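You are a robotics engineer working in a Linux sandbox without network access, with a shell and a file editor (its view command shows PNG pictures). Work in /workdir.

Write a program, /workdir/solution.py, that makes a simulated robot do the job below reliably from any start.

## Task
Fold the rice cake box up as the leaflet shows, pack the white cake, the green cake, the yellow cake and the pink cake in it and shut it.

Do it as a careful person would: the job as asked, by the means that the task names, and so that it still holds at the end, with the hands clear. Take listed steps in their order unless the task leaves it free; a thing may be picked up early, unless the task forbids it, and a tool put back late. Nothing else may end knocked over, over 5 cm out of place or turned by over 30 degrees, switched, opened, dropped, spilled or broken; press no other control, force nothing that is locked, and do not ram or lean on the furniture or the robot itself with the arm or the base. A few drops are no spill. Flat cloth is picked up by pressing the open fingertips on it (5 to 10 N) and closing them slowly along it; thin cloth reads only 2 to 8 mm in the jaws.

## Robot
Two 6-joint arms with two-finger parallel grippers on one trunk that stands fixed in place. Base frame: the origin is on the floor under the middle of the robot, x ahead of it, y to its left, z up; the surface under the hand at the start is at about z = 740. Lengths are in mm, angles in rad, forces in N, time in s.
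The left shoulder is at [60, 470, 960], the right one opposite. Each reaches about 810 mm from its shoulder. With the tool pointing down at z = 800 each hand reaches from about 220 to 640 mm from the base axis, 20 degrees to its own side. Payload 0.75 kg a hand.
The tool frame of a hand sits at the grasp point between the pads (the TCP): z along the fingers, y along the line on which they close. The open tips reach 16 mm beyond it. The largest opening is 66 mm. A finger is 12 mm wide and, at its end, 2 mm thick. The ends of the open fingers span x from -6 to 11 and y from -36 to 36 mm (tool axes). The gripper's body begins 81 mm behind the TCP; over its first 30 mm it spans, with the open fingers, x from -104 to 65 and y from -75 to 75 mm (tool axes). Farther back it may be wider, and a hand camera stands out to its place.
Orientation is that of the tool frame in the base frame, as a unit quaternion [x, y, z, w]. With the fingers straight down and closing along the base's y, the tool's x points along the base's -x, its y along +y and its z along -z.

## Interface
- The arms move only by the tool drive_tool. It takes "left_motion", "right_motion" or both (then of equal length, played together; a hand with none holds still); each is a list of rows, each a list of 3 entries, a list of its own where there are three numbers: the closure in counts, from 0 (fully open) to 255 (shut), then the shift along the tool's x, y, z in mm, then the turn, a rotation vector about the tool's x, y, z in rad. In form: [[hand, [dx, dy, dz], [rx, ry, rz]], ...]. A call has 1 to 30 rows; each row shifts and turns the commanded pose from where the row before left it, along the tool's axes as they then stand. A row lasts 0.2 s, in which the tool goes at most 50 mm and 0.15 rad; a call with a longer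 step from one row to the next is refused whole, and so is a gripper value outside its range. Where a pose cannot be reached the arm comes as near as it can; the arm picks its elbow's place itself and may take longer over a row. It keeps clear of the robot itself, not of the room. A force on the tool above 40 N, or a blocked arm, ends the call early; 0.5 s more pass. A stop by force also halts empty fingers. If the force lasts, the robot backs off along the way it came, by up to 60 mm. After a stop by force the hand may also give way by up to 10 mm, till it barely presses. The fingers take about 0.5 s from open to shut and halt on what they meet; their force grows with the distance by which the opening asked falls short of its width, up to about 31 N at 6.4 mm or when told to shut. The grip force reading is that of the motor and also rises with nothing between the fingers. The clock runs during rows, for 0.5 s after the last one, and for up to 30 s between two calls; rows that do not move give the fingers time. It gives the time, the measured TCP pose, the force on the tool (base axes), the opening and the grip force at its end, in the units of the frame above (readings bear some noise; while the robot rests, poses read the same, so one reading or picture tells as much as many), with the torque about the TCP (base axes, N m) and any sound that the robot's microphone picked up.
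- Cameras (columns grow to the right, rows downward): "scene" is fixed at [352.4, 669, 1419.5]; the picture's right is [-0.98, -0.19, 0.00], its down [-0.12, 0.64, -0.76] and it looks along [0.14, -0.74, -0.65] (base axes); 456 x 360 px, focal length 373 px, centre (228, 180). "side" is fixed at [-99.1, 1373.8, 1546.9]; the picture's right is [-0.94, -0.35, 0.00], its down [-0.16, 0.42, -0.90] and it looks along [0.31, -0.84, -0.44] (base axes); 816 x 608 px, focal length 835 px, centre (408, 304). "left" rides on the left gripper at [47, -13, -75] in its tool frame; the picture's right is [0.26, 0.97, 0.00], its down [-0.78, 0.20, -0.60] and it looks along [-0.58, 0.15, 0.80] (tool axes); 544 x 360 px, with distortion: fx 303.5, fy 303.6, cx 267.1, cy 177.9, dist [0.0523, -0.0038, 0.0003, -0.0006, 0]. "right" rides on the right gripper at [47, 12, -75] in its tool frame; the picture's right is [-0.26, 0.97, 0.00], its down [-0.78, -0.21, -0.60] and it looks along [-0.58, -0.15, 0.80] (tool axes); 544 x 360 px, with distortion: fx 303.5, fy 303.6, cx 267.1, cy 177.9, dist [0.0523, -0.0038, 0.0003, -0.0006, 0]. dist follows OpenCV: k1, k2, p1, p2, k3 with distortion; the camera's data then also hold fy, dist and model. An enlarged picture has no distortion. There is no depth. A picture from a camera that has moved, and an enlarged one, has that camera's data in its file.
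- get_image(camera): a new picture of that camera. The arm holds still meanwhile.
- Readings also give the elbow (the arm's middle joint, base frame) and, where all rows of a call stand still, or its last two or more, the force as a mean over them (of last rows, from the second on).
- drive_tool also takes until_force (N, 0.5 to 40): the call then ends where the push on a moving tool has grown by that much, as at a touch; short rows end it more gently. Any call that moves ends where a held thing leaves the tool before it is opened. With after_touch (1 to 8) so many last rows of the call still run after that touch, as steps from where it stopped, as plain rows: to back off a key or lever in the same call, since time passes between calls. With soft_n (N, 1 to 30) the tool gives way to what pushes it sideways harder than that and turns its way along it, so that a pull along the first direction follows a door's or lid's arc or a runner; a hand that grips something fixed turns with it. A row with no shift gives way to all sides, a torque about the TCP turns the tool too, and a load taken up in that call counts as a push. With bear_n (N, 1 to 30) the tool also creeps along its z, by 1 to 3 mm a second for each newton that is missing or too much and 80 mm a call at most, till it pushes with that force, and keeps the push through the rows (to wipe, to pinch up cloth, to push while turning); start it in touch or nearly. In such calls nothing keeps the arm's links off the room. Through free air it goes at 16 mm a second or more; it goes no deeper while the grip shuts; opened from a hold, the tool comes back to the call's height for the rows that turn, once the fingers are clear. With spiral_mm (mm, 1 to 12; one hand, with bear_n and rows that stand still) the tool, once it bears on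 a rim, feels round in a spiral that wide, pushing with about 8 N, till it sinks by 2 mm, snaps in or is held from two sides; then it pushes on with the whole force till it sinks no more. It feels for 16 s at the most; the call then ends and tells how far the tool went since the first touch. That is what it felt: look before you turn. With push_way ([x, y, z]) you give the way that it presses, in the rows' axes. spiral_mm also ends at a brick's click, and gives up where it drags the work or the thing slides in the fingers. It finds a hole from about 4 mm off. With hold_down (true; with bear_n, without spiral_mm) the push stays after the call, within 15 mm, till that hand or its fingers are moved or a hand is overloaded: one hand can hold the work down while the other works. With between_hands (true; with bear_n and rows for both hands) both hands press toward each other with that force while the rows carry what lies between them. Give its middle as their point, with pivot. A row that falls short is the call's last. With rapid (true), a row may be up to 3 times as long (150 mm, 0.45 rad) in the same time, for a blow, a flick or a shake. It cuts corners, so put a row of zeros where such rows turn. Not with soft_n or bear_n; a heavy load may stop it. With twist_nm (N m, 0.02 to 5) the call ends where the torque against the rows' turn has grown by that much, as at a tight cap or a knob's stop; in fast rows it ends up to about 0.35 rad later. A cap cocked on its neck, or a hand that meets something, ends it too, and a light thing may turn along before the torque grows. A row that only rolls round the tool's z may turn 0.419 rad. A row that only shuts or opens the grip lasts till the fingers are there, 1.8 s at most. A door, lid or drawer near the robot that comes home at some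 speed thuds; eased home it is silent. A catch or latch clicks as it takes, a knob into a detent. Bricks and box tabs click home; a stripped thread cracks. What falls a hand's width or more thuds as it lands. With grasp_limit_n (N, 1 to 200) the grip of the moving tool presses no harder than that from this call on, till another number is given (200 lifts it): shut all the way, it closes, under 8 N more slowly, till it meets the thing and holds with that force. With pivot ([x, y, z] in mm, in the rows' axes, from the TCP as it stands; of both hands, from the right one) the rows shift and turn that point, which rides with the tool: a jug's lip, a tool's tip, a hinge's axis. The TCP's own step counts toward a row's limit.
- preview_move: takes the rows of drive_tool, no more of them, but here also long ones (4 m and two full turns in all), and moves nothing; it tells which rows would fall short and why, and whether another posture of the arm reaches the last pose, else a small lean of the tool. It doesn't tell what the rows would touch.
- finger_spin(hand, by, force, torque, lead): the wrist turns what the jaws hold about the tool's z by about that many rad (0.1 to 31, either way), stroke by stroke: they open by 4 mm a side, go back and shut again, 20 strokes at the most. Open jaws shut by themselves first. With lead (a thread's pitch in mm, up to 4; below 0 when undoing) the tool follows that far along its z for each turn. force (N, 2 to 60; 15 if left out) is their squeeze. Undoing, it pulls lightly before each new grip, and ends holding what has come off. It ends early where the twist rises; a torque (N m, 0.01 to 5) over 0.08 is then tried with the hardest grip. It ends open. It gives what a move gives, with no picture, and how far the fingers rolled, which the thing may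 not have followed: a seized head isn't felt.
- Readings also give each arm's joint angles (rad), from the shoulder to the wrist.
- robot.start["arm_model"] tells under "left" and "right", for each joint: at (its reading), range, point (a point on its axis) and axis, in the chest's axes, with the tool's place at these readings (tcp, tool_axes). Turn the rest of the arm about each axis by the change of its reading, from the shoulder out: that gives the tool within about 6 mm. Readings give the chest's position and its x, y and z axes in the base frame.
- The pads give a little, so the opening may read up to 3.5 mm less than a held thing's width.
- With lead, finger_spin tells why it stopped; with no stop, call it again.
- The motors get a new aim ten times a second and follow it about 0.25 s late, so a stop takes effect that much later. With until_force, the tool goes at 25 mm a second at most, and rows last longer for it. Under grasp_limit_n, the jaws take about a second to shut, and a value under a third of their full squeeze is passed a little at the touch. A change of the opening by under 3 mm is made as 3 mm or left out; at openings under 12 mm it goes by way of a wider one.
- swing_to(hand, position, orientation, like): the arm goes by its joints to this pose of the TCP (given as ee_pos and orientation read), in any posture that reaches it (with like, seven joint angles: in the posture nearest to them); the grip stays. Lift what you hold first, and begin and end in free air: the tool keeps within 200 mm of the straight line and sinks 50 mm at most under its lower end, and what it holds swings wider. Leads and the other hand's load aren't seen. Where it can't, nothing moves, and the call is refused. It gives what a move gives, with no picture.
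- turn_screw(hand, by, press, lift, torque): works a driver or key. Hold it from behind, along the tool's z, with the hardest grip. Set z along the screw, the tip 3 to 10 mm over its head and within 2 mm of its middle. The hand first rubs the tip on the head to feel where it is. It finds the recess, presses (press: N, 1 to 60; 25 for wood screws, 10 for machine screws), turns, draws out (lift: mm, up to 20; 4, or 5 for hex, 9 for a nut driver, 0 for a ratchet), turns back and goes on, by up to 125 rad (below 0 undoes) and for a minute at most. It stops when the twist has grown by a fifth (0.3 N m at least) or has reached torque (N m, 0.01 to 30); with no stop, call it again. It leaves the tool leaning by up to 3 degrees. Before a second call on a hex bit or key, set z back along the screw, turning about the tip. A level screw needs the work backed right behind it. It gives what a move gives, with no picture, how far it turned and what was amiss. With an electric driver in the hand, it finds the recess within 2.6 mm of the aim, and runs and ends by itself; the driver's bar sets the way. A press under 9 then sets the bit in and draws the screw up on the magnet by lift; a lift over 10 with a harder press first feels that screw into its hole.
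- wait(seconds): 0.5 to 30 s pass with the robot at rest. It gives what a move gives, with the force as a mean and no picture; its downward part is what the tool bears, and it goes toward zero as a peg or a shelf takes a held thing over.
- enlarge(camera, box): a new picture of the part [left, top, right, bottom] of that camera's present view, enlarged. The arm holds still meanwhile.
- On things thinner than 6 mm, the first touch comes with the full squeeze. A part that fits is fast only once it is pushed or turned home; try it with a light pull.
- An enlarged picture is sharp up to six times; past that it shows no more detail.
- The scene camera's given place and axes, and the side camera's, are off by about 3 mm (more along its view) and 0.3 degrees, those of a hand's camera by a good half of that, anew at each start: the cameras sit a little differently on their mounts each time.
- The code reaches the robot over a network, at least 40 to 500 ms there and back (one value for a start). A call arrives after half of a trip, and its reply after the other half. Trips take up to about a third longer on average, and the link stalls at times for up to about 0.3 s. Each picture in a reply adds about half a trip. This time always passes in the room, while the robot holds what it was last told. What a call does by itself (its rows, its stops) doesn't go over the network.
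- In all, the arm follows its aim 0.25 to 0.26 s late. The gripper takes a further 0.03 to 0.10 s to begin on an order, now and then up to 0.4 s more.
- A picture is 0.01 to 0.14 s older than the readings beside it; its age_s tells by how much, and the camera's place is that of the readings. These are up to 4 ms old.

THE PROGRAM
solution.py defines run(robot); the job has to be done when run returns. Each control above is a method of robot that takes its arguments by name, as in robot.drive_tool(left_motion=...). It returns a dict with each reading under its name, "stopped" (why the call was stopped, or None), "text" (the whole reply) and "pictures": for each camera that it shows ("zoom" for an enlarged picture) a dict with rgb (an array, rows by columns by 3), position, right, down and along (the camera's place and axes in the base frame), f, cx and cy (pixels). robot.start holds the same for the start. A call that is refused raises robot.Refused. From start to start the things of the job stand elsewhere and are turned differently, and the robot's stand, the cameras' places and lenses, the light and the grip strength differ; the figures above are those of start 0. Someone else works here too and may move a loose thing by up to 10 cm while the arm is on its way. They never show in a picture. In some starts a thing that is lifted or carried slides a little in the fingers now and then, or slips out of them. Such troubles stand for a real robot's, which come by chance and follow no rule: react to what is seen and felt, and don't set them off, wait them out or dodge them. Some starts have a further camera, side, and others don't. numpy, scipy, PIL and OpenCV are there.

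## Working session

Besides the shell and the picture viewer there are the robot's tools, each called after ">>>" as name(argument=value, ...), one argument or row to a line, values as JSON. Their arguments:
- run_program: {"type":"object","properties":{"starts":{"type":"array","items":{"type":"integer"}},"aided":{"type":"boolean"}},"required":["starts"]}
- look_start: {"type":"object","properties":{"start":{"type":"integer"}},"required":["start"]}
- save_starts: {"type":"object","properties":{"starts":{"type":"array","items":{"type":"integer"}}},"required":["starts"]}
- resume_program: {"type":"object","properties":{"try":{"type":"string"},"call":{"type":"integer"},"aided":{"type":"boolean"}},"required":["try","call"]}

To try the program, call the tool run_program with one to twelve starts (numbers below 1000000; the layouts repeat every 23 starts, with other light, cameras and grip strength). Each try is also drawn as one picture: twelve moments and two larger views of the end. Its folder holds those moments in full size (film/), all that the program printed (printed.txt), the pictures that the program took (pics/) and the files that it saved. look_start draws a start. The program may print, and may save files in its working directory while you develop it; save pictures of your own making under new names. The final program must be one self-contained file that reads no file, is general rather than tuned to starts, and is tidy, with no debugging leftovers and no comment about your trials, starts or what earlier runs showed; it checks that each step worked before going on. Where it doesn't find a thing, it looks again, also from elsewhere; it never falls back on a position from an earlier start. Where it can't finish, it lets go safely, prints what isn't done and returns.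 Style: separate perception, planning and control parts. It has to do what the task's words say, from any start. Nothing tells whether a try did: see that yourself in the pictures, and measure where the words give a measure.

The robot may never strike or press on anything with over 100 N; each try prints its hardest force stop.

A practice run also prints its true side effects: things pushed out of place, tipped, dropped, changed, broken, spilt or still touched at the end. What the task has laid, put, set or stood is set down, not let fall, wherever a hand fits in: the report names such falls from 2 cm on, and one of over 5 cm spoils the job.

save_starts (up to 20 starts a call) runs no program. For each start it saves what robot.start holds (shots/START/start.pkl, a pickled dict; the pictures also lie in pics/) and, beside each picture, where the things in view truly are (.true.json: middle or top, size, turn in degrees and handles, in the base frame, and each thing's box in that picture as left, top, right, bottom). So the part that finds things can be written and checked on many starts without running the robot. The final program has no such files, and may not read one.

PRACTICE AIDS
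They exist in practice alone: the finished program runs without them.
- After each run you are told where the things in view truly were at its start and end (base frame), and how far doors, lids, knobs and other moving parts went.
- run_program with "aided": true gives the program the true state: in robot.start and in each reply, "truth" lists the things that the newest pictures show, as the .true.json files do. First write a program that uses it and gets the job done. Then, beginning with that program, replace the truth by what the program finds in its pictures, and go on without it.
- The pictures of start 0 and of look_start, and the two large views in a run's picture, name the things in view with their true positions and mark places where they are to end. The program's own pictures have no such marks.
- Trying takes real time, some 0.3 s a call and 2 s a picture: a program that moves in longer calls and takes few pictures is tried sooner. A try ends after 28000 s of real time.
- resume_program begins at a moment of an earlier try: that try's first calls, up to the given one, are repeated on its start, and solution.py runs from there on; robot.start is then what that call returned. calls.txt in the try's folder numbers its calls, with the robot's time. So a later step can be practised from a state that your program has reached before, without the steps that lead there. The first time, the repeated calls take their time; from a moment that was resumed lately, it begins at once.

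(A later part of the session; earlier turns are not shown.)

```bash
cd /workdir; cat src/p5_job.py
```

```text
# ======================================================================================
# The job
# ======================================================================================

class Workplace:
    """Both hands and all cameras at the table: looking, getting to the work, and making room for it."""

    LOOKOUTS = {"left": vec(290, 430, TABLE + 330), "right": vec(290, -260, TABLE + 330)}

    def __init__(self, robot):
        self.link = Link(robot)
        chest = np.array(robot.start["chest position"])
        self.tracker = Tracker({name: Arm(robot.start["arm_model"][name], chest) for name in HANDS})
        self.eyes, self.room = Eyes(self.link, self.tracker), Room()
        self.planner = Planner(self.tracker, self.room)
        self.hands = {name: Hand(name, self.link, self.tracker) for name in HANDS}
        self.agenda = []

    @property
    def angles(self):
        return self.tracker.angles

    def travel(self, hand, aim, T=np.eye(4), posture=Posture(1, 1), laden=False):
        """Takes the hand through free air to an aim in the frame T."""
        hand.frame, hand.flip = T, posture.flip
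        goal = hand.readings(aim, posture.bend)
        if goal[4] * hand.servo.q[4] < 0:
            self.pass_to(hand, self.aloft(hand, hand.servo.q), aim.gap, laden)
            hand.swing(self.aloft(hand, goal))
        self.pass_to(hand, goal, aim.gap, laden)

    def aloft(self, hand, q):
        """The same posture with the shoulder raised till the hand is well above the box."""
        q = q.copy()
        while self.tracker.tool(hand.name, q)[2, 3] < TABLE + 225:
            q[1] -= 0.03
        return q

    def pass_to(self, hand, q, gap, laden):
        tools = self.planner.passage(hand.name, hand.servo.q, q, laden)
        hand.go(*[hand.in_work(tool, gap) for tool in tools], step=45, spin=0.14, ramp=10, learn=0.6, laden=laden)

    def view(self, hand, eye, target):
        """Points the hand's camera from eye at target, unless it does so already."""
        aim, tool = viewpoint(self.eyes.mounts[hand.name], eye, target), hand.tool
        if np.linalg.norm(tool[:3, 3] - tool_of(aim)[:3, 3]) > 35 or np.linalg.norm(rotvec_of(aim.R.T @ tool[:3, :3])) > 0.25:
            self.travel(hand, aim)

    def park(self, *names):
        """Takes these hands out of the way, to where they watch the box."""
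        for name in names:
            self.view(self.hands[name], self.LOOKOUTS[name], edge_points(self.tracker.frames).mean(axis=0))

    def look(self, guesses=({},), cameras=HANDS):
        """Finds the box without moving the hands; tells whether that worked."""
        self.tracker.loosen(4, 1.5)
        pictures = self.eyes.pictures(cameras)
        if self.eyes.track(pictures, guesses):
            return True
        pictures += self.eyes.pictures([name for name in (*HANDS, *self.eyes.fixed) if name not in cameras], 450)
        place = place_of(self.tracker.box)
        return self.eyes.search(pictures, place, 140, place[2] + np.arange(-60, 61, 4), guesses)

    def see(self, guesses=({},), cameras=HANDS):
        """Finds the box, from elsewhere if need be."""
        if self.look(guesses, cameras):
            return
        for shift in (vec(0, 0, 0), vec(110, 0, 30)):
            for name, hand in self.hands.items():
                self.view(hand, self.LOOKOUTS[name] + shift, apply(self.tracker.box, 50 * U))
            if self.look(guesses):
                return
        raise Failure("the box cannot be found")

    def reach_for(self, plan, names):
        """Brings these hands to the start of the plan and looks; tells whether the box is as planned."""
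        self.park(*[name for name in HANDS if name not in names])
        for name in names:
            self.travel(self.hands[name], plan.way.keys[name][0], self.tracker.box, plan.postures[name])
        self.see(cameras=HANDS if len(names) == 1 else (*HANDS, "scene"))
        for name in names:
            hand, start = self.hands[name], plan.way.keys[name][0]
            hand.frame = self.tracker.box
            if np.linalg.norm(hand.aim.tip - start.tip) > 18 or np.linalg.norm(rotvec_of(start.R.T @ hand.aim.R)) > 0.15:
                return False
        return True

    def approach(self, task, names=None):
        """Gets to the start of a task; gives the plan, fitted to the panels as they were last seen."""
        for _ in range(4):
            plan = self.make_room(task)
            if self.reach_for(plan, names or list(plan.way.keys)):
                return plan._replace(way=task(self.angles)[plan.index])
        raise Failure("the box does not stay in its place")

    def make_room(self, task):
        """Moves the box if the task cannot be done where it is; gives the plan for the task."""
        for needed in Planner.ENOUGH * vec(1, 0.7, 0.5, 0.3, 0.1):
            ways = task(self.angles)
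            plan = self.planner.choose(ways, self.tracker.box)
            if min(plan.margin, *self.planner.leeway(self.tracker.box[None])) >= needed:
                return plan
            route = self.planner.route([ways] + [later(TYPICAL) for later in self.agenda])
            if len(route) < 2:
                break
            while len(route) > 1:
                route = self.slide(route)
        plan = self.planner.choose(task(self.angles), self.tracker.box)
        if plan.margin < 0:
            raise Failure("there is no place within reach to work on the box")
        return plan

    def moves(self, route):
        return inverse(self.tracker.box) @ on_table(*route[1:].T)

    def slide(self, route):
        """Moves the box along as much of the route as one grip allows; gives the rest of the route."""
        for count in range(len(route), 1, -1):
            plan = self.planner.choose(Slide.ways(self.moves(route[:count]), self.angles), self.tracker.box)
            if plan.margin > (6 if count > 2 else -5):
                break
        else:
            raise Failure("the box is out of reach")
        name, = plan.way.keys
        if not self.reach_for(plan, [name]):
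            return []
        hand, way = self.hands[name], Slide(name, plan.way.wall, self.angles, self.moves(route[:count]))
        path = [aim._replace(gap=0.0 if way.wall else OPEN) for aim in way.keys[name][2:-1]]
        if way.wall:
            hand.pinch(way.way_in)
            hold = inverse(hand.tool) @ self.tracker.box
            hand.go(*path[1:], step=15, spin=0.08, hold=1)
        else:
            hand.go(way.way_in[1], learn=0.8)
            hand.go(path[0], step=4)
            hold = inverse(hand.tool) @ self.tracker.box
            hand.drag(path)
        self.tracker.assume_place(place_of(hand.tool @ hold), 6, 4)
        hand.go(hand.in_work(hand.tool, hand.servo.gap))
        hand.release(distance=80 - hand.aim.tip[2])
        self.see()
        astray = np.abs(place_of(inverse(on_table(*route[count - 1])) @ self.tracker.box)) > (20, 20, 10)
        return [] if astray.any() else route[count - 1:]

    def free_hands(self):
        """After a stop: opens the hands and draws them back."""
        for hand in self.hands.values():
            if hand.tool[2, 3] < TABLE + 220:
                with suppress(Stopped):
                    hand.release(min(OPEN, hand.gap + 14), 20)
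                    hand.go(shifted(backed(hand.aim, 25), 35 * UP))


class Job(Workplace):
    """The steps of the job. Each does its work again until the cameras show it done."""

    def __init__(self, robot):
        super().__init__(robot)
        self.cakes, self.stops = {}, 0

    def steps(self):
        """What is to be done, each with its method and the task that needs room."""
        def panel(name, **rests):
            return f"raising the {name}", partial(self.raise_panel, name, **rests), partial(Straddle.ways, name)

        def start(spot, enough):
            return f"prying up the {spot}", partial(self.start_panel, spot, enough), partial(Straddle.ways, spot)

        ears = [f"{side} {end} ear" for end in ("front", "back") for side in HANDS]
        return [
            ("finding the blank", self.survey, None),
            *[step for side in HANDS for step in (start(f"{side} back ear", 12), start(f"{side} back ear's root", 6),
                                                  panel(f"{side} side", wanted=81, enough=72, fold=160))],
            *[(f"folding in the {name}", partial(self.fold_ear, name), partial(EarRoll.ways, name)) for name in ears],
            ("locking the front wall", self.lock_front, FrontRoll.ways),
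            ("lifting the lid off the table", partial(self.crease_back, 63, 3), TipBack.ways),
            *[panel(f"{side} wing", wanted=86, enough=82, fold=169) for side in HANDS],
            panel("flap", wanted=60, enough=52, fold=135),
            ("creasing the back wall", partial(self.crease_back, 97, 20), TipBack.ways),
            *[(f"packing the {name} cake", partial(self.pack, name), partial(Place.ways, [name])) for name in CAKES],
            ("shutting the lid", self.shut, Closing.ways),
        ]

    def persist(self, attempt, done, tries, guesses=lambda: ({},)):
        """Makes attempts until done() holds; tells whether it does in the end."""
        self.stops = 0
        for count in range(tries):
            if done():
                return True
            try:
                attempt(count)
            except Stopped:
                self.stops += 1
                self.free_hands()
                self.tracker.loosen(10, 5)
                self.see(guesses())
        return done()

    # ---- finding things ----------------------------------------------------------------

    def survey(self):
        """Finds the blank, the arms' errors, the cakes and the obstacles."""
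        eyes, everywhere = self.eyes, (vec(400, 100), 270, np.arange(-180, 180, 5))
        pictures = list(eyes.fixed.values())
        if not eyes.search(pictures, *everywhere):
            for name, hand in self.hands.items():
                self.view(hand, self.LOOKOUTS[name], vec(400, 100, TABLE))
            if not eyes.search([eyes.picture(name) for name in (*HANDS, *eyes.fixed)], *everywhere):
                raise Failure("the blank cannot be found")
        self.park(*HANDS)
        for name, hand in self.hands.items():
            for aim in [None] + self.planner.tour(name, eyes.mounts[name], hand.servo.q, 4):
                if aim:
                    with suppress(Stopped):
                        self.travel(hand, aim)
                views = eyes.pictures([name, "scene"])
                pictures.append(views[0])
                if not eyes.track(views):
                    self.see()
            self.park(name)
        pictures += self.survey_cakes(pictures)
        self.room.carve(eyes.views(pictures), self.tracker.frames, list(self.cakes.values()))

    def survey_cakes(self, pictures):
        """Notes where the cakes are; gives the further pictures that this took."""
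        def on_board(x, y):
            return TABLE + BOARD_THICKNESS

        finds = [self.eyes.find_cake(name, pictures, vec(430, 0), 450, on_board) for name in ("yellow", "green")]
        centre = np.mean([cake[:2] for cake in finds if cake] or [(430, -200)], axis=0)
        closer = [self.view_from_above(centre, turned) for turned in (-35, 35)]
        finds = {name: self.eyes.find_cake(name, closer, centre, 200, on_board) for name in CAKES}
        self.cakes = {name: cake for name, cake in finds.items() if cake}
        return closer

    def view_from_above(self, place, turned=0.0):
        """A picture of this place by the right hand's camera."""
        hand, target = self.hands["right"], vec(*place[:2], TABLE)
        away = (target - hand.arm.shoulder) * vec(1, 1, 0)
        back = max(170, np.linalg.norm(away) - 430)
        self.view(hand, target - back * turn(UP, turned * 170 / back) @ unit(away) + 300 * UP, target)
        return self.eyes.picture("right")

    def inside(self, x, y, spare=0.0):
        u, v, _ = apply(inverse(self.tracker.box), (x, y, TABLE))
        return abs(u - 1.6) < 77 - spare and abs(v) < 85 - spare

    def floor_at(self, x, y):
        return TABLE + (CARD if self.inside(x, y) else BOARD_THICKNESS if self.room.raised(x, y) else 0)

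    def find_cake(self, name):
        """Looks for the cake where it was last seen, then farther and from elsewhere."""
        last = vec(*self.cakes[name][:2]) if name in self.cakes else vec(430, -150)
        cake = self.eyes.find_cake(name, [self.view_from_above(last)], last, 140, self.floor_at)
        for place in (last, self.tracker.box[:2, 3], vec(400, -250)):
            if cake is None:
                pictures = [self.view_from_above(place, 30), *map(self.eyes.picture, ("left", *self.eyes.fixed))]
                cake = self.eyes.find_cake(name, pictures, place, 330, self.floor_at)
        if cake is None:
            raise Failure(f"the {name} cake cannot be found")
        self.cakes[name] = cake

    # ---- folding -----------------------------------------------------------------------

    def rests(self, name, *rests):
        """Guesses at a panel's angle; a side that has been folded far may have bent its ears."""
        ears = {ear: (min(self.angles[ear], 0), 14) for ear in HINGES if PANELS[ear].parent == name}
        return [{name: (rest, 7), **(ears if rest > 60 else {})} for rest in rests]

    def stroke(self, spot, fold=0.0):
        """Pries the panel up at this spot if it lies on the table, else folds it as far as that."""
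        way = self.approach(partial(Straddle.ways, spot)).way
        stroke = Stroke(self.hands[next(iter(way.keys))], way, 4.0 * self.stops)
        stroke.seat()
        rest = max(way.angle, spring_back(stroke.fold(fold) if fold and not way.flat else stroke.pry()))
        stroke.leave()
        self.tracker.loosen(8, 3)
        halfway = [(rest + way.angle) / 2] if rest > way.angle + 25 else []
        self.see(self.rests(way.crease.panel, rest, *halfway, way.angle))

    def start_panel(self, spot, enough):
        name = CREASES[spot].panel
        self.persist(lambda count: self.stroke(spot), lambda: self.angles[name] >= enough, 4,
                     lambda: self.rests(name, self.angles[name], 20))

    def raise_panel(self, name, wanted, enough, fold):
        """Folds a side, a wing or the flap beyond upright till it rests at the wanted angle."""
        def attempt(count):
            self.stroke(name, fold)

        def guesses():
            return self.rests(name, self.angles[name], 25, 50, 75)

        self.persist(attempt, lambda: self.angles[name] >= enough, 9, guesses)
        self.persist(attempt, lambda: not enough <= self.angles[name] < wanted, 2, guesses)
        if self.angles[name] < enough:
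            raise Failure(f"the {name} does not stay up")

    def fold_ear(self, name):
        def attempt(count):
            way = self.approach(partial(EarRoll.ways, name)).way
            hand = self.hands[next(iter(way.keys))]
            hand.pinch([way.aim(way.angle, 36.0, 28), way.aim(way.angle, 36.0)])
            fold = min(160 + 3 * count, 166)
            hand.go(*map(way.aim, np.linspace(way.angle, fold, 22)[1:]), spin=0.149, hold=1)
            hand.go(*map(way.aim, np.linspace(fold, 92, 9)[1:]), spin=0.149)
            hand.release(30.0, 48)
            self.tracker.loosen(15, 8)
            self.see([{name: (angle, 8)} for angle in (80, 55, way.angle)])

        def guesses():
            return [{name: (angle, 10)} for angle in (self.angles[name], 25, 55, 80)]

        if not self.persist(attempt, lambda: self.angles[name] >= 77, 4, guesses) and self.angles[name] < 70:
            raise Failure(f"the {name} does not stay in")

    def lock_front(self):
        """Rolls the front wall up and over the ears, and clicks the inner wall's tabs into their slots."""
        left, right = self.hands.values()

        def stages(*rests):
            return [dict(zip(("front", "top", "inner"), ((a, spread) for a in angles))) for *angles, spread in rests]

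        flat, curled, loose, home = (3, 0, 0, 5), (50, 45, 2, 8), (54, 55, 33, 9), (90, 82, 98, 3)

        def attempt(count):
            plan = self.approach(FrontRoll.ways, ["left"])
            way, wall = plan.way, self.angles["left side"]
            left.pinch(way.way_in)
            left.go(way.hold(0))
            self.tracker.assume_angle("left side", 90, 2)
            self.travel(right, way.over, left.frame, plan.postures["right"])
            self.look(cameras=("right", "scene"))
            right.frame = self.tracker.box
            if self.angles["top"] + self.angles["inner"] < 50:
                self.curl_front(way)
            self.tuck_front(way)
            left.release()
            self.tracker.assume_angle("left side", max(wall, 84), 4)
            self.park(*HANDS)
            self.see(guesses())

        def guesses():
            return stages(home) if self.link.clicks >= clicks + 2 else stages(home, loose, curled, flat)

        clicks = self.link.clicks
        self.persist(attempt, lambda: self.link.clicks >= clicks + 2 and front_is_up(self.angles), 5, guesses)
        if not front_is_up(self.angles):
            raise Failure("the inner wall does not click in")
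        for name in HINGES:
            if name.endswith(("side", "front ear")):
                self.tracker.assume_angle(name, 89.5, 1)

    def curl_front(self, way):
        left, right = self.hands.values()
        left.go(way.hold(8), spin=0.05, hold=1)
        right.go(way.lifter((-196, 22)), learn=0.8)
        right.go(way.lifter((-190, 9)), learn=0.5)
        drive({left: [way.hold(tilt) for tilt in (8, 3, 0)],
               right: [way.lifter((-178, 9)), way.raising(21), way.raising(25)]}, step=6)
        right.go(*map(way.raising, range(31, 62, 6)), *way.curling(), step=9)
        right.go(*way.leaving(), step=20)

    def tuck_front(self, way):
        right, entering = self.hands["right"], way.entering()
        right.go(*entering[:2], learn=0.8)
        right.go(*entering[2:], step=10)
        right.go(*[way.tucking(*stage) for stage in ((195, 17, 3), (210, 12, 6), (220, 8, 6))], step=5, hold=1)
        right.go(*[way.tucking(*stage) for stage in ((230, 4, 5), (240, 0, 5), (248, 0, 4))], step=4, hold=1)
        right.ask(0.0)
        right.go(way.clamp(0, 2), hold=1, grasp_limit_n=FULL_SQUEEZE)
        right.go(way.clamp(8), spin=0.05, hold=1)
        right.go(way.clamp(-2, 3), spin=0.05, hold=1)
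        right.release(40.0, 70)

    def crease_back(self, tip, enough):
        """Tips the box back by this angle or more, till the back wall rests at an angle that is enough."""
        def guesses():
            return [{"back": (back, 6), "lid": (1, 3)} for back in (1.5 * enough, 0.3 * enough, 2.4 * enough)]

        def attempt(count):
            way = self.approach(TipBack.ways).way
            hand, angles = self.hands[next(iter(way.keys))], np.linspace(0, min(tip + 8 * count, 97), 15)
            hand.pinch(way.way_in)
            hand.go(*[way.aim(angle, 4) for angle in angles[1:]], hold=2)
            hand.go(*[way.aim(angle, angle / 25) for angle in angles[-2::-1]], spin=0.149, hold=1)
            hand.release()
            self.tracker.loosen(8, 3)
            self.see(guesses())

        if not self.persist(attempt, lambda: self.angles["back"] >= enough, 4, guesses):
            raise Failure("the back wall does not take a crease")

    # ---- packing -----------------------------------------------------------------------

    def packed(self, name):
        return name in self.cakes and self.inside(*self.cakes[name][:2], spare=22)

    def pack(self, name):
        def attempt(count):
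            self.make_room(partial(Place.ways, [name]))
            self.park("left")
            self.find_cake(name)
            if not self.packed(name):
                pick = self.pick_up(name)
                if pick:
                    self.set_down(name, pick)

        if not self.persist(attempt, lambda: self.packed(name), 6):
            raise Failure(f"the {name} cake does not get into the box")
        self.room.measure([cake for other, cake in self.cakes.items() if not self.packed(other)])

    def pick_up(self, name):
        """Takes the cake with a lean that also suits its slot; gives the plan, or None if it has not got it."""
        hand, cake = self.hands["right"], self.cakes[name]
        self.room.measure([other for key, other in self.cakes.items() if key != name and not self.packed(key)])
        options = []
        for pitch in Place.PITCHES:
            plan = self.planner.choose([Pick(yaw, pitch) for yaw in (0, 90, 180, 270)], cake.frame)
            margin = min(plan.margin, self.planner.choose([Place([name], pitch)], self.tracker.box).margin)
            options.append((min(margin, 14) - abs(pitch - 22) / 5, margin, pitch, plan))
        _, margin, _, plan = max(options)
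        if margin < -5:
            raise Failure(f"the {name} cake is out of reach")
        over, grip, lifted = plan.way.keys["right"]
        self.travel(hand, over, cake.frame)
        seen = self.eyes.find_cake(name, [self.eyes.picture("right")], cake, 40, self.floor_at)
        if seen is None or np.hypot(seen.x - cake.x, seen.y - cake.y) > 20:
            return None
        self.cakes[name] = seen._replace(yaw=cake.yaw + (seen.yaw - cake.yaw + 45) % 90 - 45)
        hand.frame = self.cakes[name].frame
        hand.go(backed(grip, 32), learn=0.8)
        hand.go(grip, step=12, learn=0.6)
        hand.grip(0.0, 8, grasp_limit_n=3)
        if not CAKE_SIZE[0] - 6 < hand.gap < CAKE_SIZE[0] + 6:
            hand.release(OPEN, 70)
            return None
        hand.go(lifted._replace(gap=0.0), step=20, laden=True)
        return plan

    def set_down(self, name, pick):
        """Sets the held cake into its slot, or back where it was if the slot is no longer within reach."""
        hand, way, home = self.hands["right"], Place([name], pick.way.pitch), self.cakes[name].frame
        for _ in range(3):
            self.travel(hand, way.aim(name, 66), self.tracker.box, laden=True)
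            if not self.look() or self.planner.choose([way], self.tracker.box).margin < -5:
                break
            hand.frame = self.tracker.box
            if np.linalg.norm(hand.aim.tip - way.aim(name, 66).tip) < 12:
                hand.go(way.aim(name, 52), way.aim(name, 12), step=15, learn=0.6, laden=True)
                self.lower(way.aim(name, 1))
                self.look()
                slot = apply(self.tracker.box, (*SLOTS[name], 0))
                self.cakes[name] = self.eyes.find_cake(name, self.eyes.pictures(HANDS), slot, 40, self.floor_at) \
                    or self.cakes[name]
                return
        self.travel(hand, pick.way.keys["right"][2]._replace(gap=0.0), home, laden=True)
        self.lower(pick.way.grip._replace(gap=0.0))
        self.see()

    def lower(self, aim):
        hand = self.hands["right"]
        hand.go(aim, step=5, laden=True)
        hand.grip(hand.gap + 7)
        hand.go(shifted(hand.aim, 18 * UP), shifted(hand.aim, 85 * UP), step=15, learn=0.6)

    # ---- shutting ----------------------------------------------------------------------

    def shut(self):
        left, right = self.hands.values()

        def guesses():
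            stages = (88, 93, 88, 3), (75, 70, 75, 7), (62, 45, 72, 8), (55, 20, 72, 8), (35, 5, 72, 8)
            return [dict(zip(("back", "lid", "flap"), ((a, spread) for a in angles))) for *angles, spread in stages]

        def attempt(count):
            way = self.approach(Closing.ways).way
            drive({left: [way.behind], right: [way.tucker((-98, 38))]}, learn=0.8)
            right.go(way.tucker((-87, 36)), step=10, learn=0.5)
            left.go(*way.raising(), way.on_lid(70, 22, 44), step=16)
            left.go(*[way.on_lid(*stage) for stage in ((82, 26, 44), (90, 32, 45), (91, 45, 48))], step=8)
            left.go(way.on_lid(91, 55, 52), way.on_lid(91, 62, 53), step=6, hold=1)
            self.tracker.assume_angle("back", 90, 2)
            self.tracker.assume_angle("lid", 60, 5)
            if self.look(cameras=(*HANDS, "scene")):
                left.frame = right.frame = self.tracker.box
            self.tuck_flap(way, self.angles["back"] + self.angles["lid"] - 90, self.angles["flap"])
            self.park(*HANDS)
            self.see(guesses(), (*HANDS, "scene"))

        if not self.persist(attempt, lambda: self.angles["back"] > 82 and self.angles["back"] + self.angles["lid"] > 175,
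                            3, guesses):
            raise Failure("the lid does not stay shut")

    def tuck_flap(self, way, lid, flap):
        left, right = self.hands.values()

        def on_flap(*stage):
            return way.tucker(way.flap_point(*stage))

        touch = way.flap_point(lid, flap, 25)
        right.go(*map(way.tucker, ((-98, 50), touch + (-30, 0), touch + (-8, 6))), step=15, learn=0.6)
        right.go(*[on_flap(lid + 4 * k, flap + (110 - flap) * k, 25) for k in (0, 0.5, 1)], step=6, hold=1)
        drive({left: [way.on_lid(90, 70, 52), way.on_lid(90, 78, 50)],
               right: [on_flap(72, 108, 24), on_flap(79, 103, 17)]}, step=5, hold=1)
        drive({left: [way.on_lid(90, 82, 50, 1), way.on_lid(90, 84, 50, 1)],
               right: [way.tucker((-85, 66)), way.tucker((-100, 75))]}, step=5, hold=1)
        right.go(way.tucker((-80, 100)), way.tucker((-50, 85)), step=15, learn=0.6)
        right.go(way.tucker((-50, 55), 2), step=6, hold=1)
        left.go(*way.away(), step=15)
        right.go(way.tucker((-55, 80)), way.tucker((-120, 150)), step=15)


def run(robot):
    job = Job(robot)
    steps = job.steps()
    for number, (_, step, _) in enumerate(steps):
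        job.agenda = [task for _, _, task in steps[number:] if task]
        try:
            step()
        except (Failure, Stopped, robot.Refused) as trouble:
            job.free_hands()
            print(f"Given up: {trouble}. Not done: {', '.join(what for what, _, _ in steps[number:])}.")
            return
    print("The box is folded, packed and shut.")
```

```bash
cd /workdir; cat src/p2_perception.py
```

```text
# ======================================================================================
# Perception
# ======================================================================================

LIT = 3.9
Fit = namedtuple("Fit", "state covariance agree seen")
Match = namedtuple("Match", "panel local normal target reach noise weight")


class Cake(namedtuple("Cake", "x y yaw floor score")):
    @property
    def frame(self):
        return frame(turn(UP, self.yaw), (self.x, self.y, self.floor))


class Picture:
    """A camera picture as redness, blueness and brightness, all on a log scale."""

    def __init__(self, name, data, q=None):
        self.name, self.q = name, q
        self.focal = vec(data["f"], data.get("fy", data["f"]))
        self.centre = vec(data["cx"], data["cy"]) - 0.5
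        self.distortion = data.get("dist", np.zeros(5))
        R = np.column_stack([data["right"], data["down"], data["along"]])
        self.nominal = self.pose = frame(Rotation.from_matrix(R).as_matrix(), data["position"])
        rgb = cv2.GaussianBlur(data["rgb"].astype("f4"), (0, 0), 0.7) + 12
        self.colour = np.log(np.dstack([rgb[..., 0] / rgb[..., 1], rgb[..., 2] / rgb[..., 1], rgb.mean(axis=2)]))
        self.size = vec(*rgb.shape[1::-1])

    @property
    def eye(self):
        return self.pose[:3, 3]

    def project(self, points):
        """Pixels of the points; those behind or far beside the lens land outside the picture."""
        p = (points - self.eye) @ self.pose[:3, :3]
        depth = np.maximum(p[..., 2], 1e-3)
        x, y = np.clip(p[..., 0] / depth, -3, 3), np.clip(p[..., 1] / depth, -3, 3)
        r2 = np.minimum(x * x + y * y, 4)
        k1, k2, p1, p2, _ = self.distortion
        gain = 1 + k1 * r2 + k2 * r2 * r2
        return self.centre + self.focal * np.stack([x * gain + 2 * p1 * x * y + p2 * (r2 + 2 * x * x),
                                                    y * gain + p1 * (r2 + 2 * y * y) + 2 * p2 * x * y], axis=-1)

    def covers(self, pixels, border=4):
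        return np.all((pixels > border) & (pixels < self.size - 1 - border), axis=-1)

    def shadow(self, points, z):
        """Where the rays through the points meet the level z."""
        rays = points - self.eye
        return (self.eye + rays * ((z - self.eye[2]) / np.minimum(rays[:, 2], -1e-3))[:, None])[:, :2]

    def from_above(self, image, centre, half, step, z):
        """The image laid onto the level z, on a grid of 2 * half + 1 cells indexed by x and y."""
        x, y = np.meshgrid(*(c + step * np.arange(-half, half + 1) for c in centre[:2]), indexing="ij")
        return sample(image, self.project(np.dstack([x, y, np.full(x.shape, z)])))


def sample(image, pixels):
    """The image at a two-dimensional array of pixels, zero outside it."""
    return cv2.remap(image.astype("f4", copy=False), pixels.astype("f4"), None, cv2.INTER_LINEAR)


def block(start, size=6):
    return slice(start, start + size)


class Tracker:
    """Kalman filter over the box's pose, its hinge angles and the errors of the cameras and arms.

    It is fed with the box's edges as the pictures show them. Each arm has errors in its joint
    readings, its camera mount and its foot, and a small one that changes with the posture.
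    """

    BOX, ANGLES = block(0), block(6, 14)
    FIXED = {"scene": block(20), "side": block(26)}
    OFFSET, MOUNT, FOOT, LOCAL = ({"left": block(32 + i), "right": block(56 + i)} for i in (0, 6, 12, 18))
    LOCAL_SPREAD = vec(1.2, 1.2, 1.2, 0.005, 0.005, 0.005)

    def __init__(self, arms):
        self.arms, self.postures = arms, {}
        self.state, spread = np.zeros(80), np.full(80, 0.002)
        spread[self.BOX] = 30, 30, 0.2, 0.001, 0.001, 0.2
        for part in self.FIXED.values():
            spread[part] = 3, 3, 4, 0.005, 0.005, 0.005
        for hand in HANDS:
            spread[self.OFFSET[hand]] = 0.02, 0.015, 0.02, 0.05, 0.04, 0.05
            spread[self.MOUNT[hand]] = 1.3, 1.3, 1.3, 0.003, 0.003, 0.003
            spread[self.FOOT[hand]] = 2, 2, 2, 0.004, 0.004, 0.002
            spread[self.LOCAL[hand]] = self.LOCAL_SPREAD
        self.covariance = np.diag(spread ** 2)

    @property
    def box(self):
        x = self.state
        return frame(rotation([x[3], x[4], 0]) @ rotation([0, 0, x[5]]), x[:3] + TABLE * UP)

    @property
    def angles(self):
        return dict(zip(HINGES, np.degrees(self.state[self.ANGLES])))

    @property
    def frames(self):
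        return panel_frames(self.box, self.angles)

    def assume(self, index, value, spread):
        self.covariance[index, :] = self.covariance[:, index] = 0
        self.state[index], self.covariance[index, index] = value, spread ** 2

    def assume_place(self, place, mm, degrees):
        self.assume(0, place[0], mm)
        self.assume(1, place[1], mm)
        self.assume(5, np.radians(place[2]), np.radians(degrees))

    def assume_angle(self, name, angle, spread):
        self.assume(self.ANGLES.start + HINGES.index(name), np.radians(angle), np.radians(spread))

    def loosen(self, mm, degrees):
        """Allows for the box having shifted and turned, and for its raised panels having given a little."""
        spread = np.zeros(len(self.state))
        spread[[0, 1, 5]] = mm, mm, np.radians(degrees)
        spread[self.ANGLES] = np.radians(1.5) * (np.abs(self.state[self.ANGLES]) > np.radians(2))
        self.covariance += np.diag(spread ** 2)

    def note_posture(self, hand, q):
        """Forgets the arm's posture-bound error as far as the posture has changed."""
        moved = np.linalg.norm((q - self.postures.get(hand, q)) * vec(1.5, 1.5, 1.5, 0.7, 0.7, 0.7))
        kept, part = np.exp(-moved / 0.7), self.LOCAL[hand]
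        self.state[part] *= kept
        self.covariance[part, :] *= kept
        self.covariance[:, part] *= kept
        self.covariance[part, part] += np.diag(self.LOCAL_SPREAD ** 2 * (1 - kept ** 2))
        self.postures[hand] = q

    def foot(self, hand):
        x = self.state[self.FOOT[hand]]
        return frame(np.eye(3), x[:3]) @ about(rotation(x[3:]), self.arms[hand].shoulder)

    def tool(self, hand, q):
        """Where the tool truly is at these joint readings."""
        offset, local = self.state[self.OFFSET[hand]], self.state[self.LOCAL[hand]]
        return self.foot(hand) @ self.arms[hand].forward(q + offset) @ nudge(local)

    def readings(self, hand, tool, bend):
        """The joint readings at which the tool truly is there, or as near as it can come."""
        arm = self.arms[hand]
        T = inverse(self.foot(hand)) @ tool @ inverse(nudge(self.state[self.LOCAL[hand]]))
        q = wrap(arm.solve(T[:3, 3], T[:3, :3], bend)[0] - self.state[self.OFFSET[hand]])
        return np.clip(q, arm.limits[:, 0] + 0.02, arm.limits[:, 1] - 0.02)

    def place(self, picture):
        """Corrects the picture's camera pose; gives the camera's twist for each state entry."""
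        moves, name = np.zeros((len(self.state), 6)), picture.name
        if name in self.FIXED:
            lens = self.FIXED[name]
            picture.pose = picture.nominal @ nudge(self.state[lens])
        else:
            arm, lens, tool = self.arms[name], self.MOUNT[name], self.tool(name, picture.q)
            picture.pose = tool @ inverse(arm.forward(picture.q)) @ picture.nominal @ nudge(self.state[lens])
            _, points, directions = arm.chain(picture.q + self.state[self.OFFSET[name]])
            moves[self.OFFSET[name]] = np.hstack([np.cross(points, directions), directions])
            moves[self.FOOT[name]] = twists(np.eye(3), arm.shoulder)
            moves[self.LOCAL[name]] = twists(tool[:3, :3], tool[:3, 3])
        moves[lens] = twists(picture.pose[:3, :3], picture.eye)
        return moves

    def jacobian(self, picture, frames, panel, points, normal):
        """The points' pixels, and how far each state entry moves them along the normals."""
        moves = -self.place(picture)
        moves[self.BOX] = twists(np.eye(3), frames[0, :3, 3])
        for row, (T, name) in enumerate(zip(frames[1:], HINGES), self.ANGLES.start):
            axis = T[:3, :3] @ PANELS[name].axis
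            moves[row] = np.r_[np.cross(apply(T, PANELS[name].pivot), axis), axis]
        pixels = picture.project(points)
        slope = np.stack([dot(picture.project(points + 0.1 * d) - pixels, normal) / 0.1 for d in np.eye(3)], axis=1)
        J = np.hstack([slope, np.cross(points, slope)]) @ moves.T
        J[:, self.ANGLES] *= MOVED_BY[panel]
        return pixels, J

    def match(self, picture, frames, limit):
        """Looks for each expected edge across itself; gives the finds and how many could be seen."""
        self.place(picture)
        edges = silhouette(picture.eye, frames)
        pixels = picture.project(edges.point)
        tangent = picture.project(edges.point + edges.along) - pixels
        scale = picture.focal[0] / np.maximum((edges.point - picture.eye) @ picture.pose[:3, 2], 1)
        usable = picture.covers(pixels) & (np.linalg.norm(tangent, axis=1) > 0.25 * scale)
        if usable.sum() < 5:
            return None, 0
        edges = Silhouette(*(a[usable] for a in edges))
        pixels, tangent, scale = pixels[usable], unit(tangent[usable]), scale[usable]
        normal = tangent[:, ::-1] * vec(-1, 1)
        normal *= np.sign(dot(normal, picture.project(edges.point + edges.across) - pixels))[:, None]
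        J = self.jacobian(picture, frames, edges.panel, edges.point, normal)[1]
        reach = np.clip(3 * np.sqrt(dot(J @ self.covariance, J)) + 1.5, 2.5, limit)
        offset, strength, lit = strongest_edges(picture, pixels, tangent, normal, reach, edges.on_table)
        noise = np.hypot(0.5, np.where(edges.on_table, 0.3, 1.2) * scale)
        weight = np.where(edges.on_table, 1, 0.5 if limit < 15 else 0.1)
        found = (edges.panel, edges.local, normal, pixels + normal * offset[:, None], reach, noise, weight)
        return Match(*(a[strength > 1] for a in found)), float(weight[lit].sum())

    def fit(self, pictures, rounds=7):
        """The update that these pictures would give; the filter itself is left as it was."""
        prior, prior_weight = self.state.copy(), np.linalg.inv(self.covariance)
        for limit in np.maximum(2.5, 50 * 0.55 ** np.arange(rounds)):
            frames = self.frames
            matches, seen = zip(*(self.match(picture, frames, limit) for picture in pictures))
            for iteration in range(3):
                weight, pull, agree = prior_weight.copy(), prior_weight @ (self.state - prior), 0.0
                frames = self.frames
                for picture, m in zip(pictures, matches):
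                    if m is None or len(m.panel) < 5:
                        continue
                    points = apply_each(frames[m.panel], m.local)
                    pixels, J = self.jacobian(picture, frames, m.panel, points, m.normal)
                    miss = dot(pixels - m.target, m.normal)
                    spread = np.maximum(m.noise, m.reach / 4 * 0.65 ** iteration)
                    trust = 0.5 * m.weight / (1 + (miss / spread) ** 2) ** 2 / spread ** 2
                    weight += (J.T * trust) @ J
                    pull += (J.T * trust) @ miss
                    agree += m.weight[np.abs(miss) < 1.5 * m.noise].sum()
                self.state = self.state - np.linalg.solve(weight, pull)
        covariance = np.linalg.inv(weight)
        state, self.state = self.state, prior
        return Fit(state, (covariance + covariance.T) / 2, agree, sum(seen))

    def update(self, pictures, guesses=({},)):
        """Takes in the pictures if the box is where it is expected.

        Each guess maps hinges to an angle and its spread; the one that fits best is taken.
        """
        state, covariance = self.state, self.covariance

        def fitted(guess, moved=None):
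            self.state, self.covariance = state.copy(), covariance.copy()
            if moved:
                self.assume_place((*moved.state[:2], np.degrees(moved.state[5])), 3, 1.5)
            for name, (angle, spread) in guess.items():
                self.assume_angle(name, angle, spread)
            return self.fit(pictures)

        def merit(fit):
            return fit.agree - 0.4 * fit.seen

        best = max(map(fitted, guesses), key=merit)
        if np.linalg.norm((best.state - state)[[0, 1, 5]] * (1, 1, 150)) > 9:
            best = max(best, *(fitted(guess, best) for guess in guesses), key=merit)
        good = best.agree >= max(25, 0.45 * best.seen)
        self.state, self.covariance = best[:2] if good else (state, covariance)
        for picture in pictures:
            self.place(picture)
        return good


def strongest_edges(picture, pixels, tangent, normal, reach, on_table):
    """Offset and strength of the best edge along each normal, and whether the place is lit.

    Card is redder than the table; against other card only its brightness differs.
    """
    width = 3 if reach.max() > 6 else 2
    offsets = np.arange(-np.ceil(reach.max()) - width, np.ceil(reach.max()) + width + 0.1)
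    lines = pixels[:, None] + normal[:, None] * offsets[None, :, None]
    profile = sum(sample(picture.colour, lines + tangent[:, None] * side) for side in (-2, 0, 2)) / 3
    sums = np.cumsum(np.pad(profile, ((0, 0), (1, 0), (0, 0))), axis=1)
    at = np.arange(width, len(offsets) - width)
    offsets = offsets[at]
    inner, outer = (sums[:, at] - sums[:, at - width]) / width, (sums[:, at + width + 1] - sums[:, at + 1]) / width
    lit = (inner[..., 2] > LIT) & (outer[..., 2] > LIT) & picture.covers(lines[:, at], width)
    step = inner - outer
    strength = lit * np.where(on_table[:, None], step[..., 0] / 0.05, np.abs(step[..., 2]) / 0.08)
    nearness = (1 - 0.35 * np.abs(offsets) / reach[:, None]) * (np.abs(offsets) <= reach[:, None])
    best, rows = np.argmax(np.minimum(strength, 3 + 0.1 * strength) * nearness, axis=1), np.arange(len(pixels))
    for _ in range(3):
        best = np.clip(best, 1, len(offsets) - 2)
        before, here, after = (strength[rows, best + i] for i in (-1, 0, 1))
        peak = offsets[best] + np.clip(0.5 * (after - before) / np.maximum(2 * here - before - after, 1e-6), -1, 1)
        best = best + np.argmax([before, here + 1e-6, after], axis=0) - 1
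    return peak, here, lit[:, len(offsets) // 2]


def search_box(pictures, angles, centre, reach, headings, step=4.0):
    """The place within reach of centre where the box's outline best fits the pictures."""
    size, cells = int(350 / step), int(reach / step)
    slopes = []
    for picture in pictures:
        colour = picture.from_above(picture.colour, centre, size + cells, step, TABLE)
        lit = ndimage.binary_erosion(colour[..., 2] > LIT, iterations=2)
        slope = -np.dstack(np.gradient(cv2.GaussianBlur(colour[..., 0], (0, 0), 0.8))) * lit[..., None]
        slope /= np.maximum(np.linalg.norm(slope, axis=2, keepdims=True), 0.03)
        slopes.append(cv2.GaussianBlur(slope.astype("f4"), (0, 0), 0.8))
    finds = []
    for heading in headings:
        frames, score = panel_frames(on_table(*centre[:2], heading), angles), 0
        for picture, slope in zip(pictures, slopes):
            edges = silhouette(picture.eye, frames)
            at, ahead, out = (picture.shadow(edges.point + d, TABLE) for d in (0, edges.along, edges.across))
            normal = unit(ahead - at)[:, ::-1] * vec(-1, 1)
            normal *= np.sign(dot(normal, out - at))[:, None]
            cell = np.round((at - centre[:2]) / step).astype(int) + size
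            keep = edges.on_table & np.all((cell >= 0) & (cell <= 2 * size), axis=1)
            template = np.zeros((2 * size + 1, 2 * size + 1, 2), "f4")
            np.add.at(template, tuple(cell[keep].T), normal[keep])
            score = score + cv2.matchTemplate(slope, template, cv2.TM_CCORR)
        cell = vec(*np.unravel_index(score.argmax(), score.shape))
        finds.append((score.max(), *(centre[:2] + (cell - cells) * step), heading))
    return vec(*max(finds)[1:])


def table_colour(picture, frames):
    """The colour of the table round the box, or None where too little of it shows."""
    edges = silhouette(picture.eye, frames)
    pixels = picture.project((edges.point + 15 * edges.across)[edges.on_table])
    pixels = pixels[picture.covers(pixels)].astype(int)
    colours = picture.colour[pixels[:, 1], pixels[:, 0]]
    colours = colours[colours[:, 2] > LIT + 0.4]
    return np.median(colours, axis=0) if len(colours) >= 50 else None


def bare_table(picture, table):
    """The pixels that show the table."""
    red, blue, light = np.moveaxis(cv2.GaussianBlur(picture.colour, (0, 0), 1.0) - table, 2, 0)
    mask = ((np.abs(red) < 0.04) & (np.abs(blue) < 0.055) & (light > -0.6) & (light < 0.3)).astype("u1")
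    mask = cv2.morphologyEx(mask, cv2.MORPH_OPEN, np.ones((5, 5), "u1"))
    return cv2.morphologyEx(mask, cv2.MORPH_CLOSE, np.ones((3, 3), "u1"))


def cake_evidence(picture, table, name):
    """+1 where a pixel has the cake's colour, -1 where it has not, 0 where it is too dark to tell."""
    red, blue, _ = np.moveaxis(picture.colour - table, 2, 0)
    member = {
        "white": (blue > 0.025) & (red > 0.0) & (red < 0.19) & (red < 0.06 + 2 * blue),
        "green": (blue < -0.13) & (red < 0.07),
        "yellow": (red > 0.09) & (blue < -0.06 - 1.3 * red),
        "pink": (red > 0.21) & (blue > 0.05) & (red < 0.25 + 2.2 * blue),
    }[name]
    lit = picture.colour[..., 2] > (LIT + 0.4 if name == "white" else LIT)
    return np.where(member, 1.0, -1.0) * lit


def cake_template(picture, centre, yaw, top, step, size):
    """A cake's outline as the camera sees it at the level of its top: +1 within, -1 round it."""
    radius = 4.0
    corners = np.array(list(itertools.product((-0.5, 0.5), (-0.5, 0.5), (-1, 0))))
    corners = corners * (vec(*CAKE_SIZE) - 2 * radius) - radius * UP
    points = picture.shadow(corners @ turn(UP, yaw).T + vec(*centre[:2], top), top)
    hull = cv2.convexHull(np.round(((points - centre[:2]) / step + size)[:, ::-1] * 16).clip(-1e5, 1e5).astype("i4"))
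    outside = cv2.fillConvexPoly(np.ones((2 * size + 1, 2 * size + 1), "u1"), hull, 0, shift=4)
    depth = radius - (cv2.distanceTransform(outside, cv2.DIST_L2, 5) + 0.5 * outside) * step
    within, around = depth > 0, (depth <= 0) & (depth > -12)
    return (within / within.sum() - around / max(around.sum(), 1)).astype("f4") / 2


def search_cake(views, name, centre, floor, reach, step, yaws):
    """The cake's best place near centre in views of (picture, table colour); its score is 1 at most."""
    size, cells, top = int(80 / step), int(reach / step), floor + CAKE_SIZE[2]
    maps = [picture.from_above(cake_evidence(picture, table, name), centre, size + cells, step, top)
            for picture, table in views]
    finds = []
    for yaw in yaws:
        scores = np.array([
            cv2.matchTemplate(evidence, cake_template(picture, centre, yaw, top, step, size), cv2.TM_CCORR)
            for (picture, _), evidence in zip(views, maps)])
        cell = np.unravel_index(scores.sum(axis=0).argmax(), scores.shape[1:])
        each = scores[:, cell[0], cell[1]]
        finds.append((each.sum(), Cake(*(centre[:2] + (vec(*cell) - cells) * step), yaw, floor, each.max())))
    return max(finds)[1]


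class Room:
    """The obstacles on the table: whatever no picture shows to be clear, and the robot's stand."""

    CORNER, CELL, SHAPE = vec(0, -700, TABLE), 10.0, (95, 140, 40)
    EDGE = 210.0

    def __init__(self):
        self.cells = self.CORNER + self.CELL * np.moveaxis(np.indices(self.SHAPE, "f4"), 0, -1)
        self.heights = np.zeros(self.SHAPE[:2])
        self.measure([])

    def carve(self, views, frames, cakes):
        """Finds the height of every place from views of (picture, table colour) of the flat blank."""
        levels = self.cells[:, :, ::2]
        clear = np.zeros(levels.shape[:3], bool)
        for picture, table in views:
            pixels = picture.project(levels).reshape(len(levels), -1, 2)
            clear |= (sample(bare_table(picture, table), pixels) > 0.9).reshape(clear.shape)
        heights = np.where(clear.any(axis=2), clear.argmax(axis=2), levels.shape[2]) * 2 * self.CELL
        ground = self.cells[:, :, 0]
        from_blank = apply(inverse(frames[0]), ground.reshape(-1, 3))
        blank = sum(in_polygon(panel.outline, from_blank) for panel in PANELS.values()).reshape(heights.shape)
        heights[ndimage.binary_dilation(blank) | (ground[..., 0] < self.EDGE)] = 0
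        heights *= ndimage.binary_opening(heights > 0, np.ones((3, 3)))
        board = np.linalg.norm(ground[..., :2] - np.mean([cake[:2] for cake in cakes], axis=0), axis=2) < 185
        self.heights = np.where(board, np.minimum(heights, BOARD_THICKNESS + 8), heights)
        self.measure(cakes)

    def measure(self, cakes):
        """Works out the distance from every cell to the nearest obstacle."""
        solid = self.cells[..., 2] < TABLE + self.heights[..., None]
        solid |= np.all((self.cells >= STAND_LOW - 4) & (self.cells <= STAND_HIGH), axis=-1)
        for cake in cakes:
            near = np.linalg.norm(self.cells[..., :2] - cake[:2], axis=-1) < 32
            solid |= near & (self.cells[..., 2] < cake.floor + CAKE_SIZE[2])
        self.distance = ndimage.distance_transform_edt(~solid, sampling=self.CELL).astype("f4")

    def clearance(self, points):
        cells = np.moveaxis((points - self.CORNER) / self.CELL, -1, 0)
        return ndimage.map_coordinates(self.distance, cells, order=1, mode="nearest") - 2

    def raised(self, x, y):
        return self.heights[tuple(np.round((vec(x, y) - self.CORNER[:2]) / self.CELL).astype(int))] > 0


class Eyes:
    """Takes pictures and finds the box and the cakes in them."""

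    def __init__(self, link, tracker):
        self.link, self.tracker = link, tracker
        start = link.reading["pictures"]
        self.fixed = {name: Picture(name, start[name]) for name in Tracker.FIXED if name in start}
        self.mounts = {hand: inverse(tracker.arms[hand].forward(link.joints(hand))) @ Picture(hand, start[hand]).pose
                       for hand in HANDS}
        self.table = {}

    def picture(self, name, centre=None, half=300.0):
        """A new picture; a fixed camera's is enlarged round centre, if that is given."""
        if name in self.fixed and centre is not None:
            whole = self.fixed[name]
            depth = max((centre - whole.eye) @ whole.pose[:3, 2], 1)
            extent = whole.size * min(0.5, whole.focal[0] * half / depth / whole.size[0])
            middle = np.clip(whole.project(centre), extent, whole.size - extent)
            box = [int(round(v)) for v in (*(middle - extent), *(middle + extent))]
            picture = Picture(name, self.link.call("enlarge", camera=name, box=box)["pictures"]["zoom"])
        else:
            picture = Picture(name, self.link.call("get_image", camera=name)["pictures"][name])
        if name in HANDS:
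            picture.q = self.link.joints(name)
            self.tracker.note_posture(name, picture.q)
        self.tracker.place(picture)
        return picture

    def pictures(self, names, half=300.0):
        centre = edge_points(self.tracker.frames).mean(axis=0)
        return [self.picture(name, centre, half) for name in names]

    def track(self, pictures, guesses=({},)):
        """Follows the box into these pictures; tells whether it was found."""
        if not self.tracker.update(pictures, guesses):
            return False
        for picture in pictures:
            colour = table_colour(picture, self.tracker.frames)
            if colour is not None:
                self.table.setdefault(picture.name, []).append(colour)
        return True

    def search(self, pictures, centre, reach, headings, guesses=({},)):
        """Finds the box anew; tells whether it was found."""
        before = place_of(self.tracker.box)
        angles = {**self.tracker.angles, **{name: angle for name, (angle, _) in guesses[0].items()}}
        self.tracker.assume_place(search_box(pictures, angles, centre, reach, headings), 6, 2)
        found = self.track(pictures, guesses)
        if not found:
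            self.tracker.assume_place(before, 10, 4)
        return found

    def views(self, pictures):
        """The pictures whose camera's table colour is known, each with that colour."""
        for picture in pictures:
            self.tracker.place(picture)
        return [(p, np.median(self.table[p.name], axis=0)) for p in pictures if p.name in self.table]

    def find_cake(self, name, pictures, centre, reach, floor_at):
        """The cake within reach of centre, or None; floor_at(x, y) tells what it would lie on."""
        views, centre = self.views(pictures), vec(*centre[:2])
        cake = search_cake(views, name, centre, floor_at(*centre), reach, 3.0, (0, 30, 60))
        for reach, step, yaws in ((24, 2.0, np.arange(-45, 45, 9)), (6, 1.0, np.arange(-9, 10, 3))):
            cake = search_cake(views, name, vec(*cake[:2]), floor_at(*cake[:2]), reach, step, cake.yaw + yaws)
        return cake if cake.score > 0.5 else None
```

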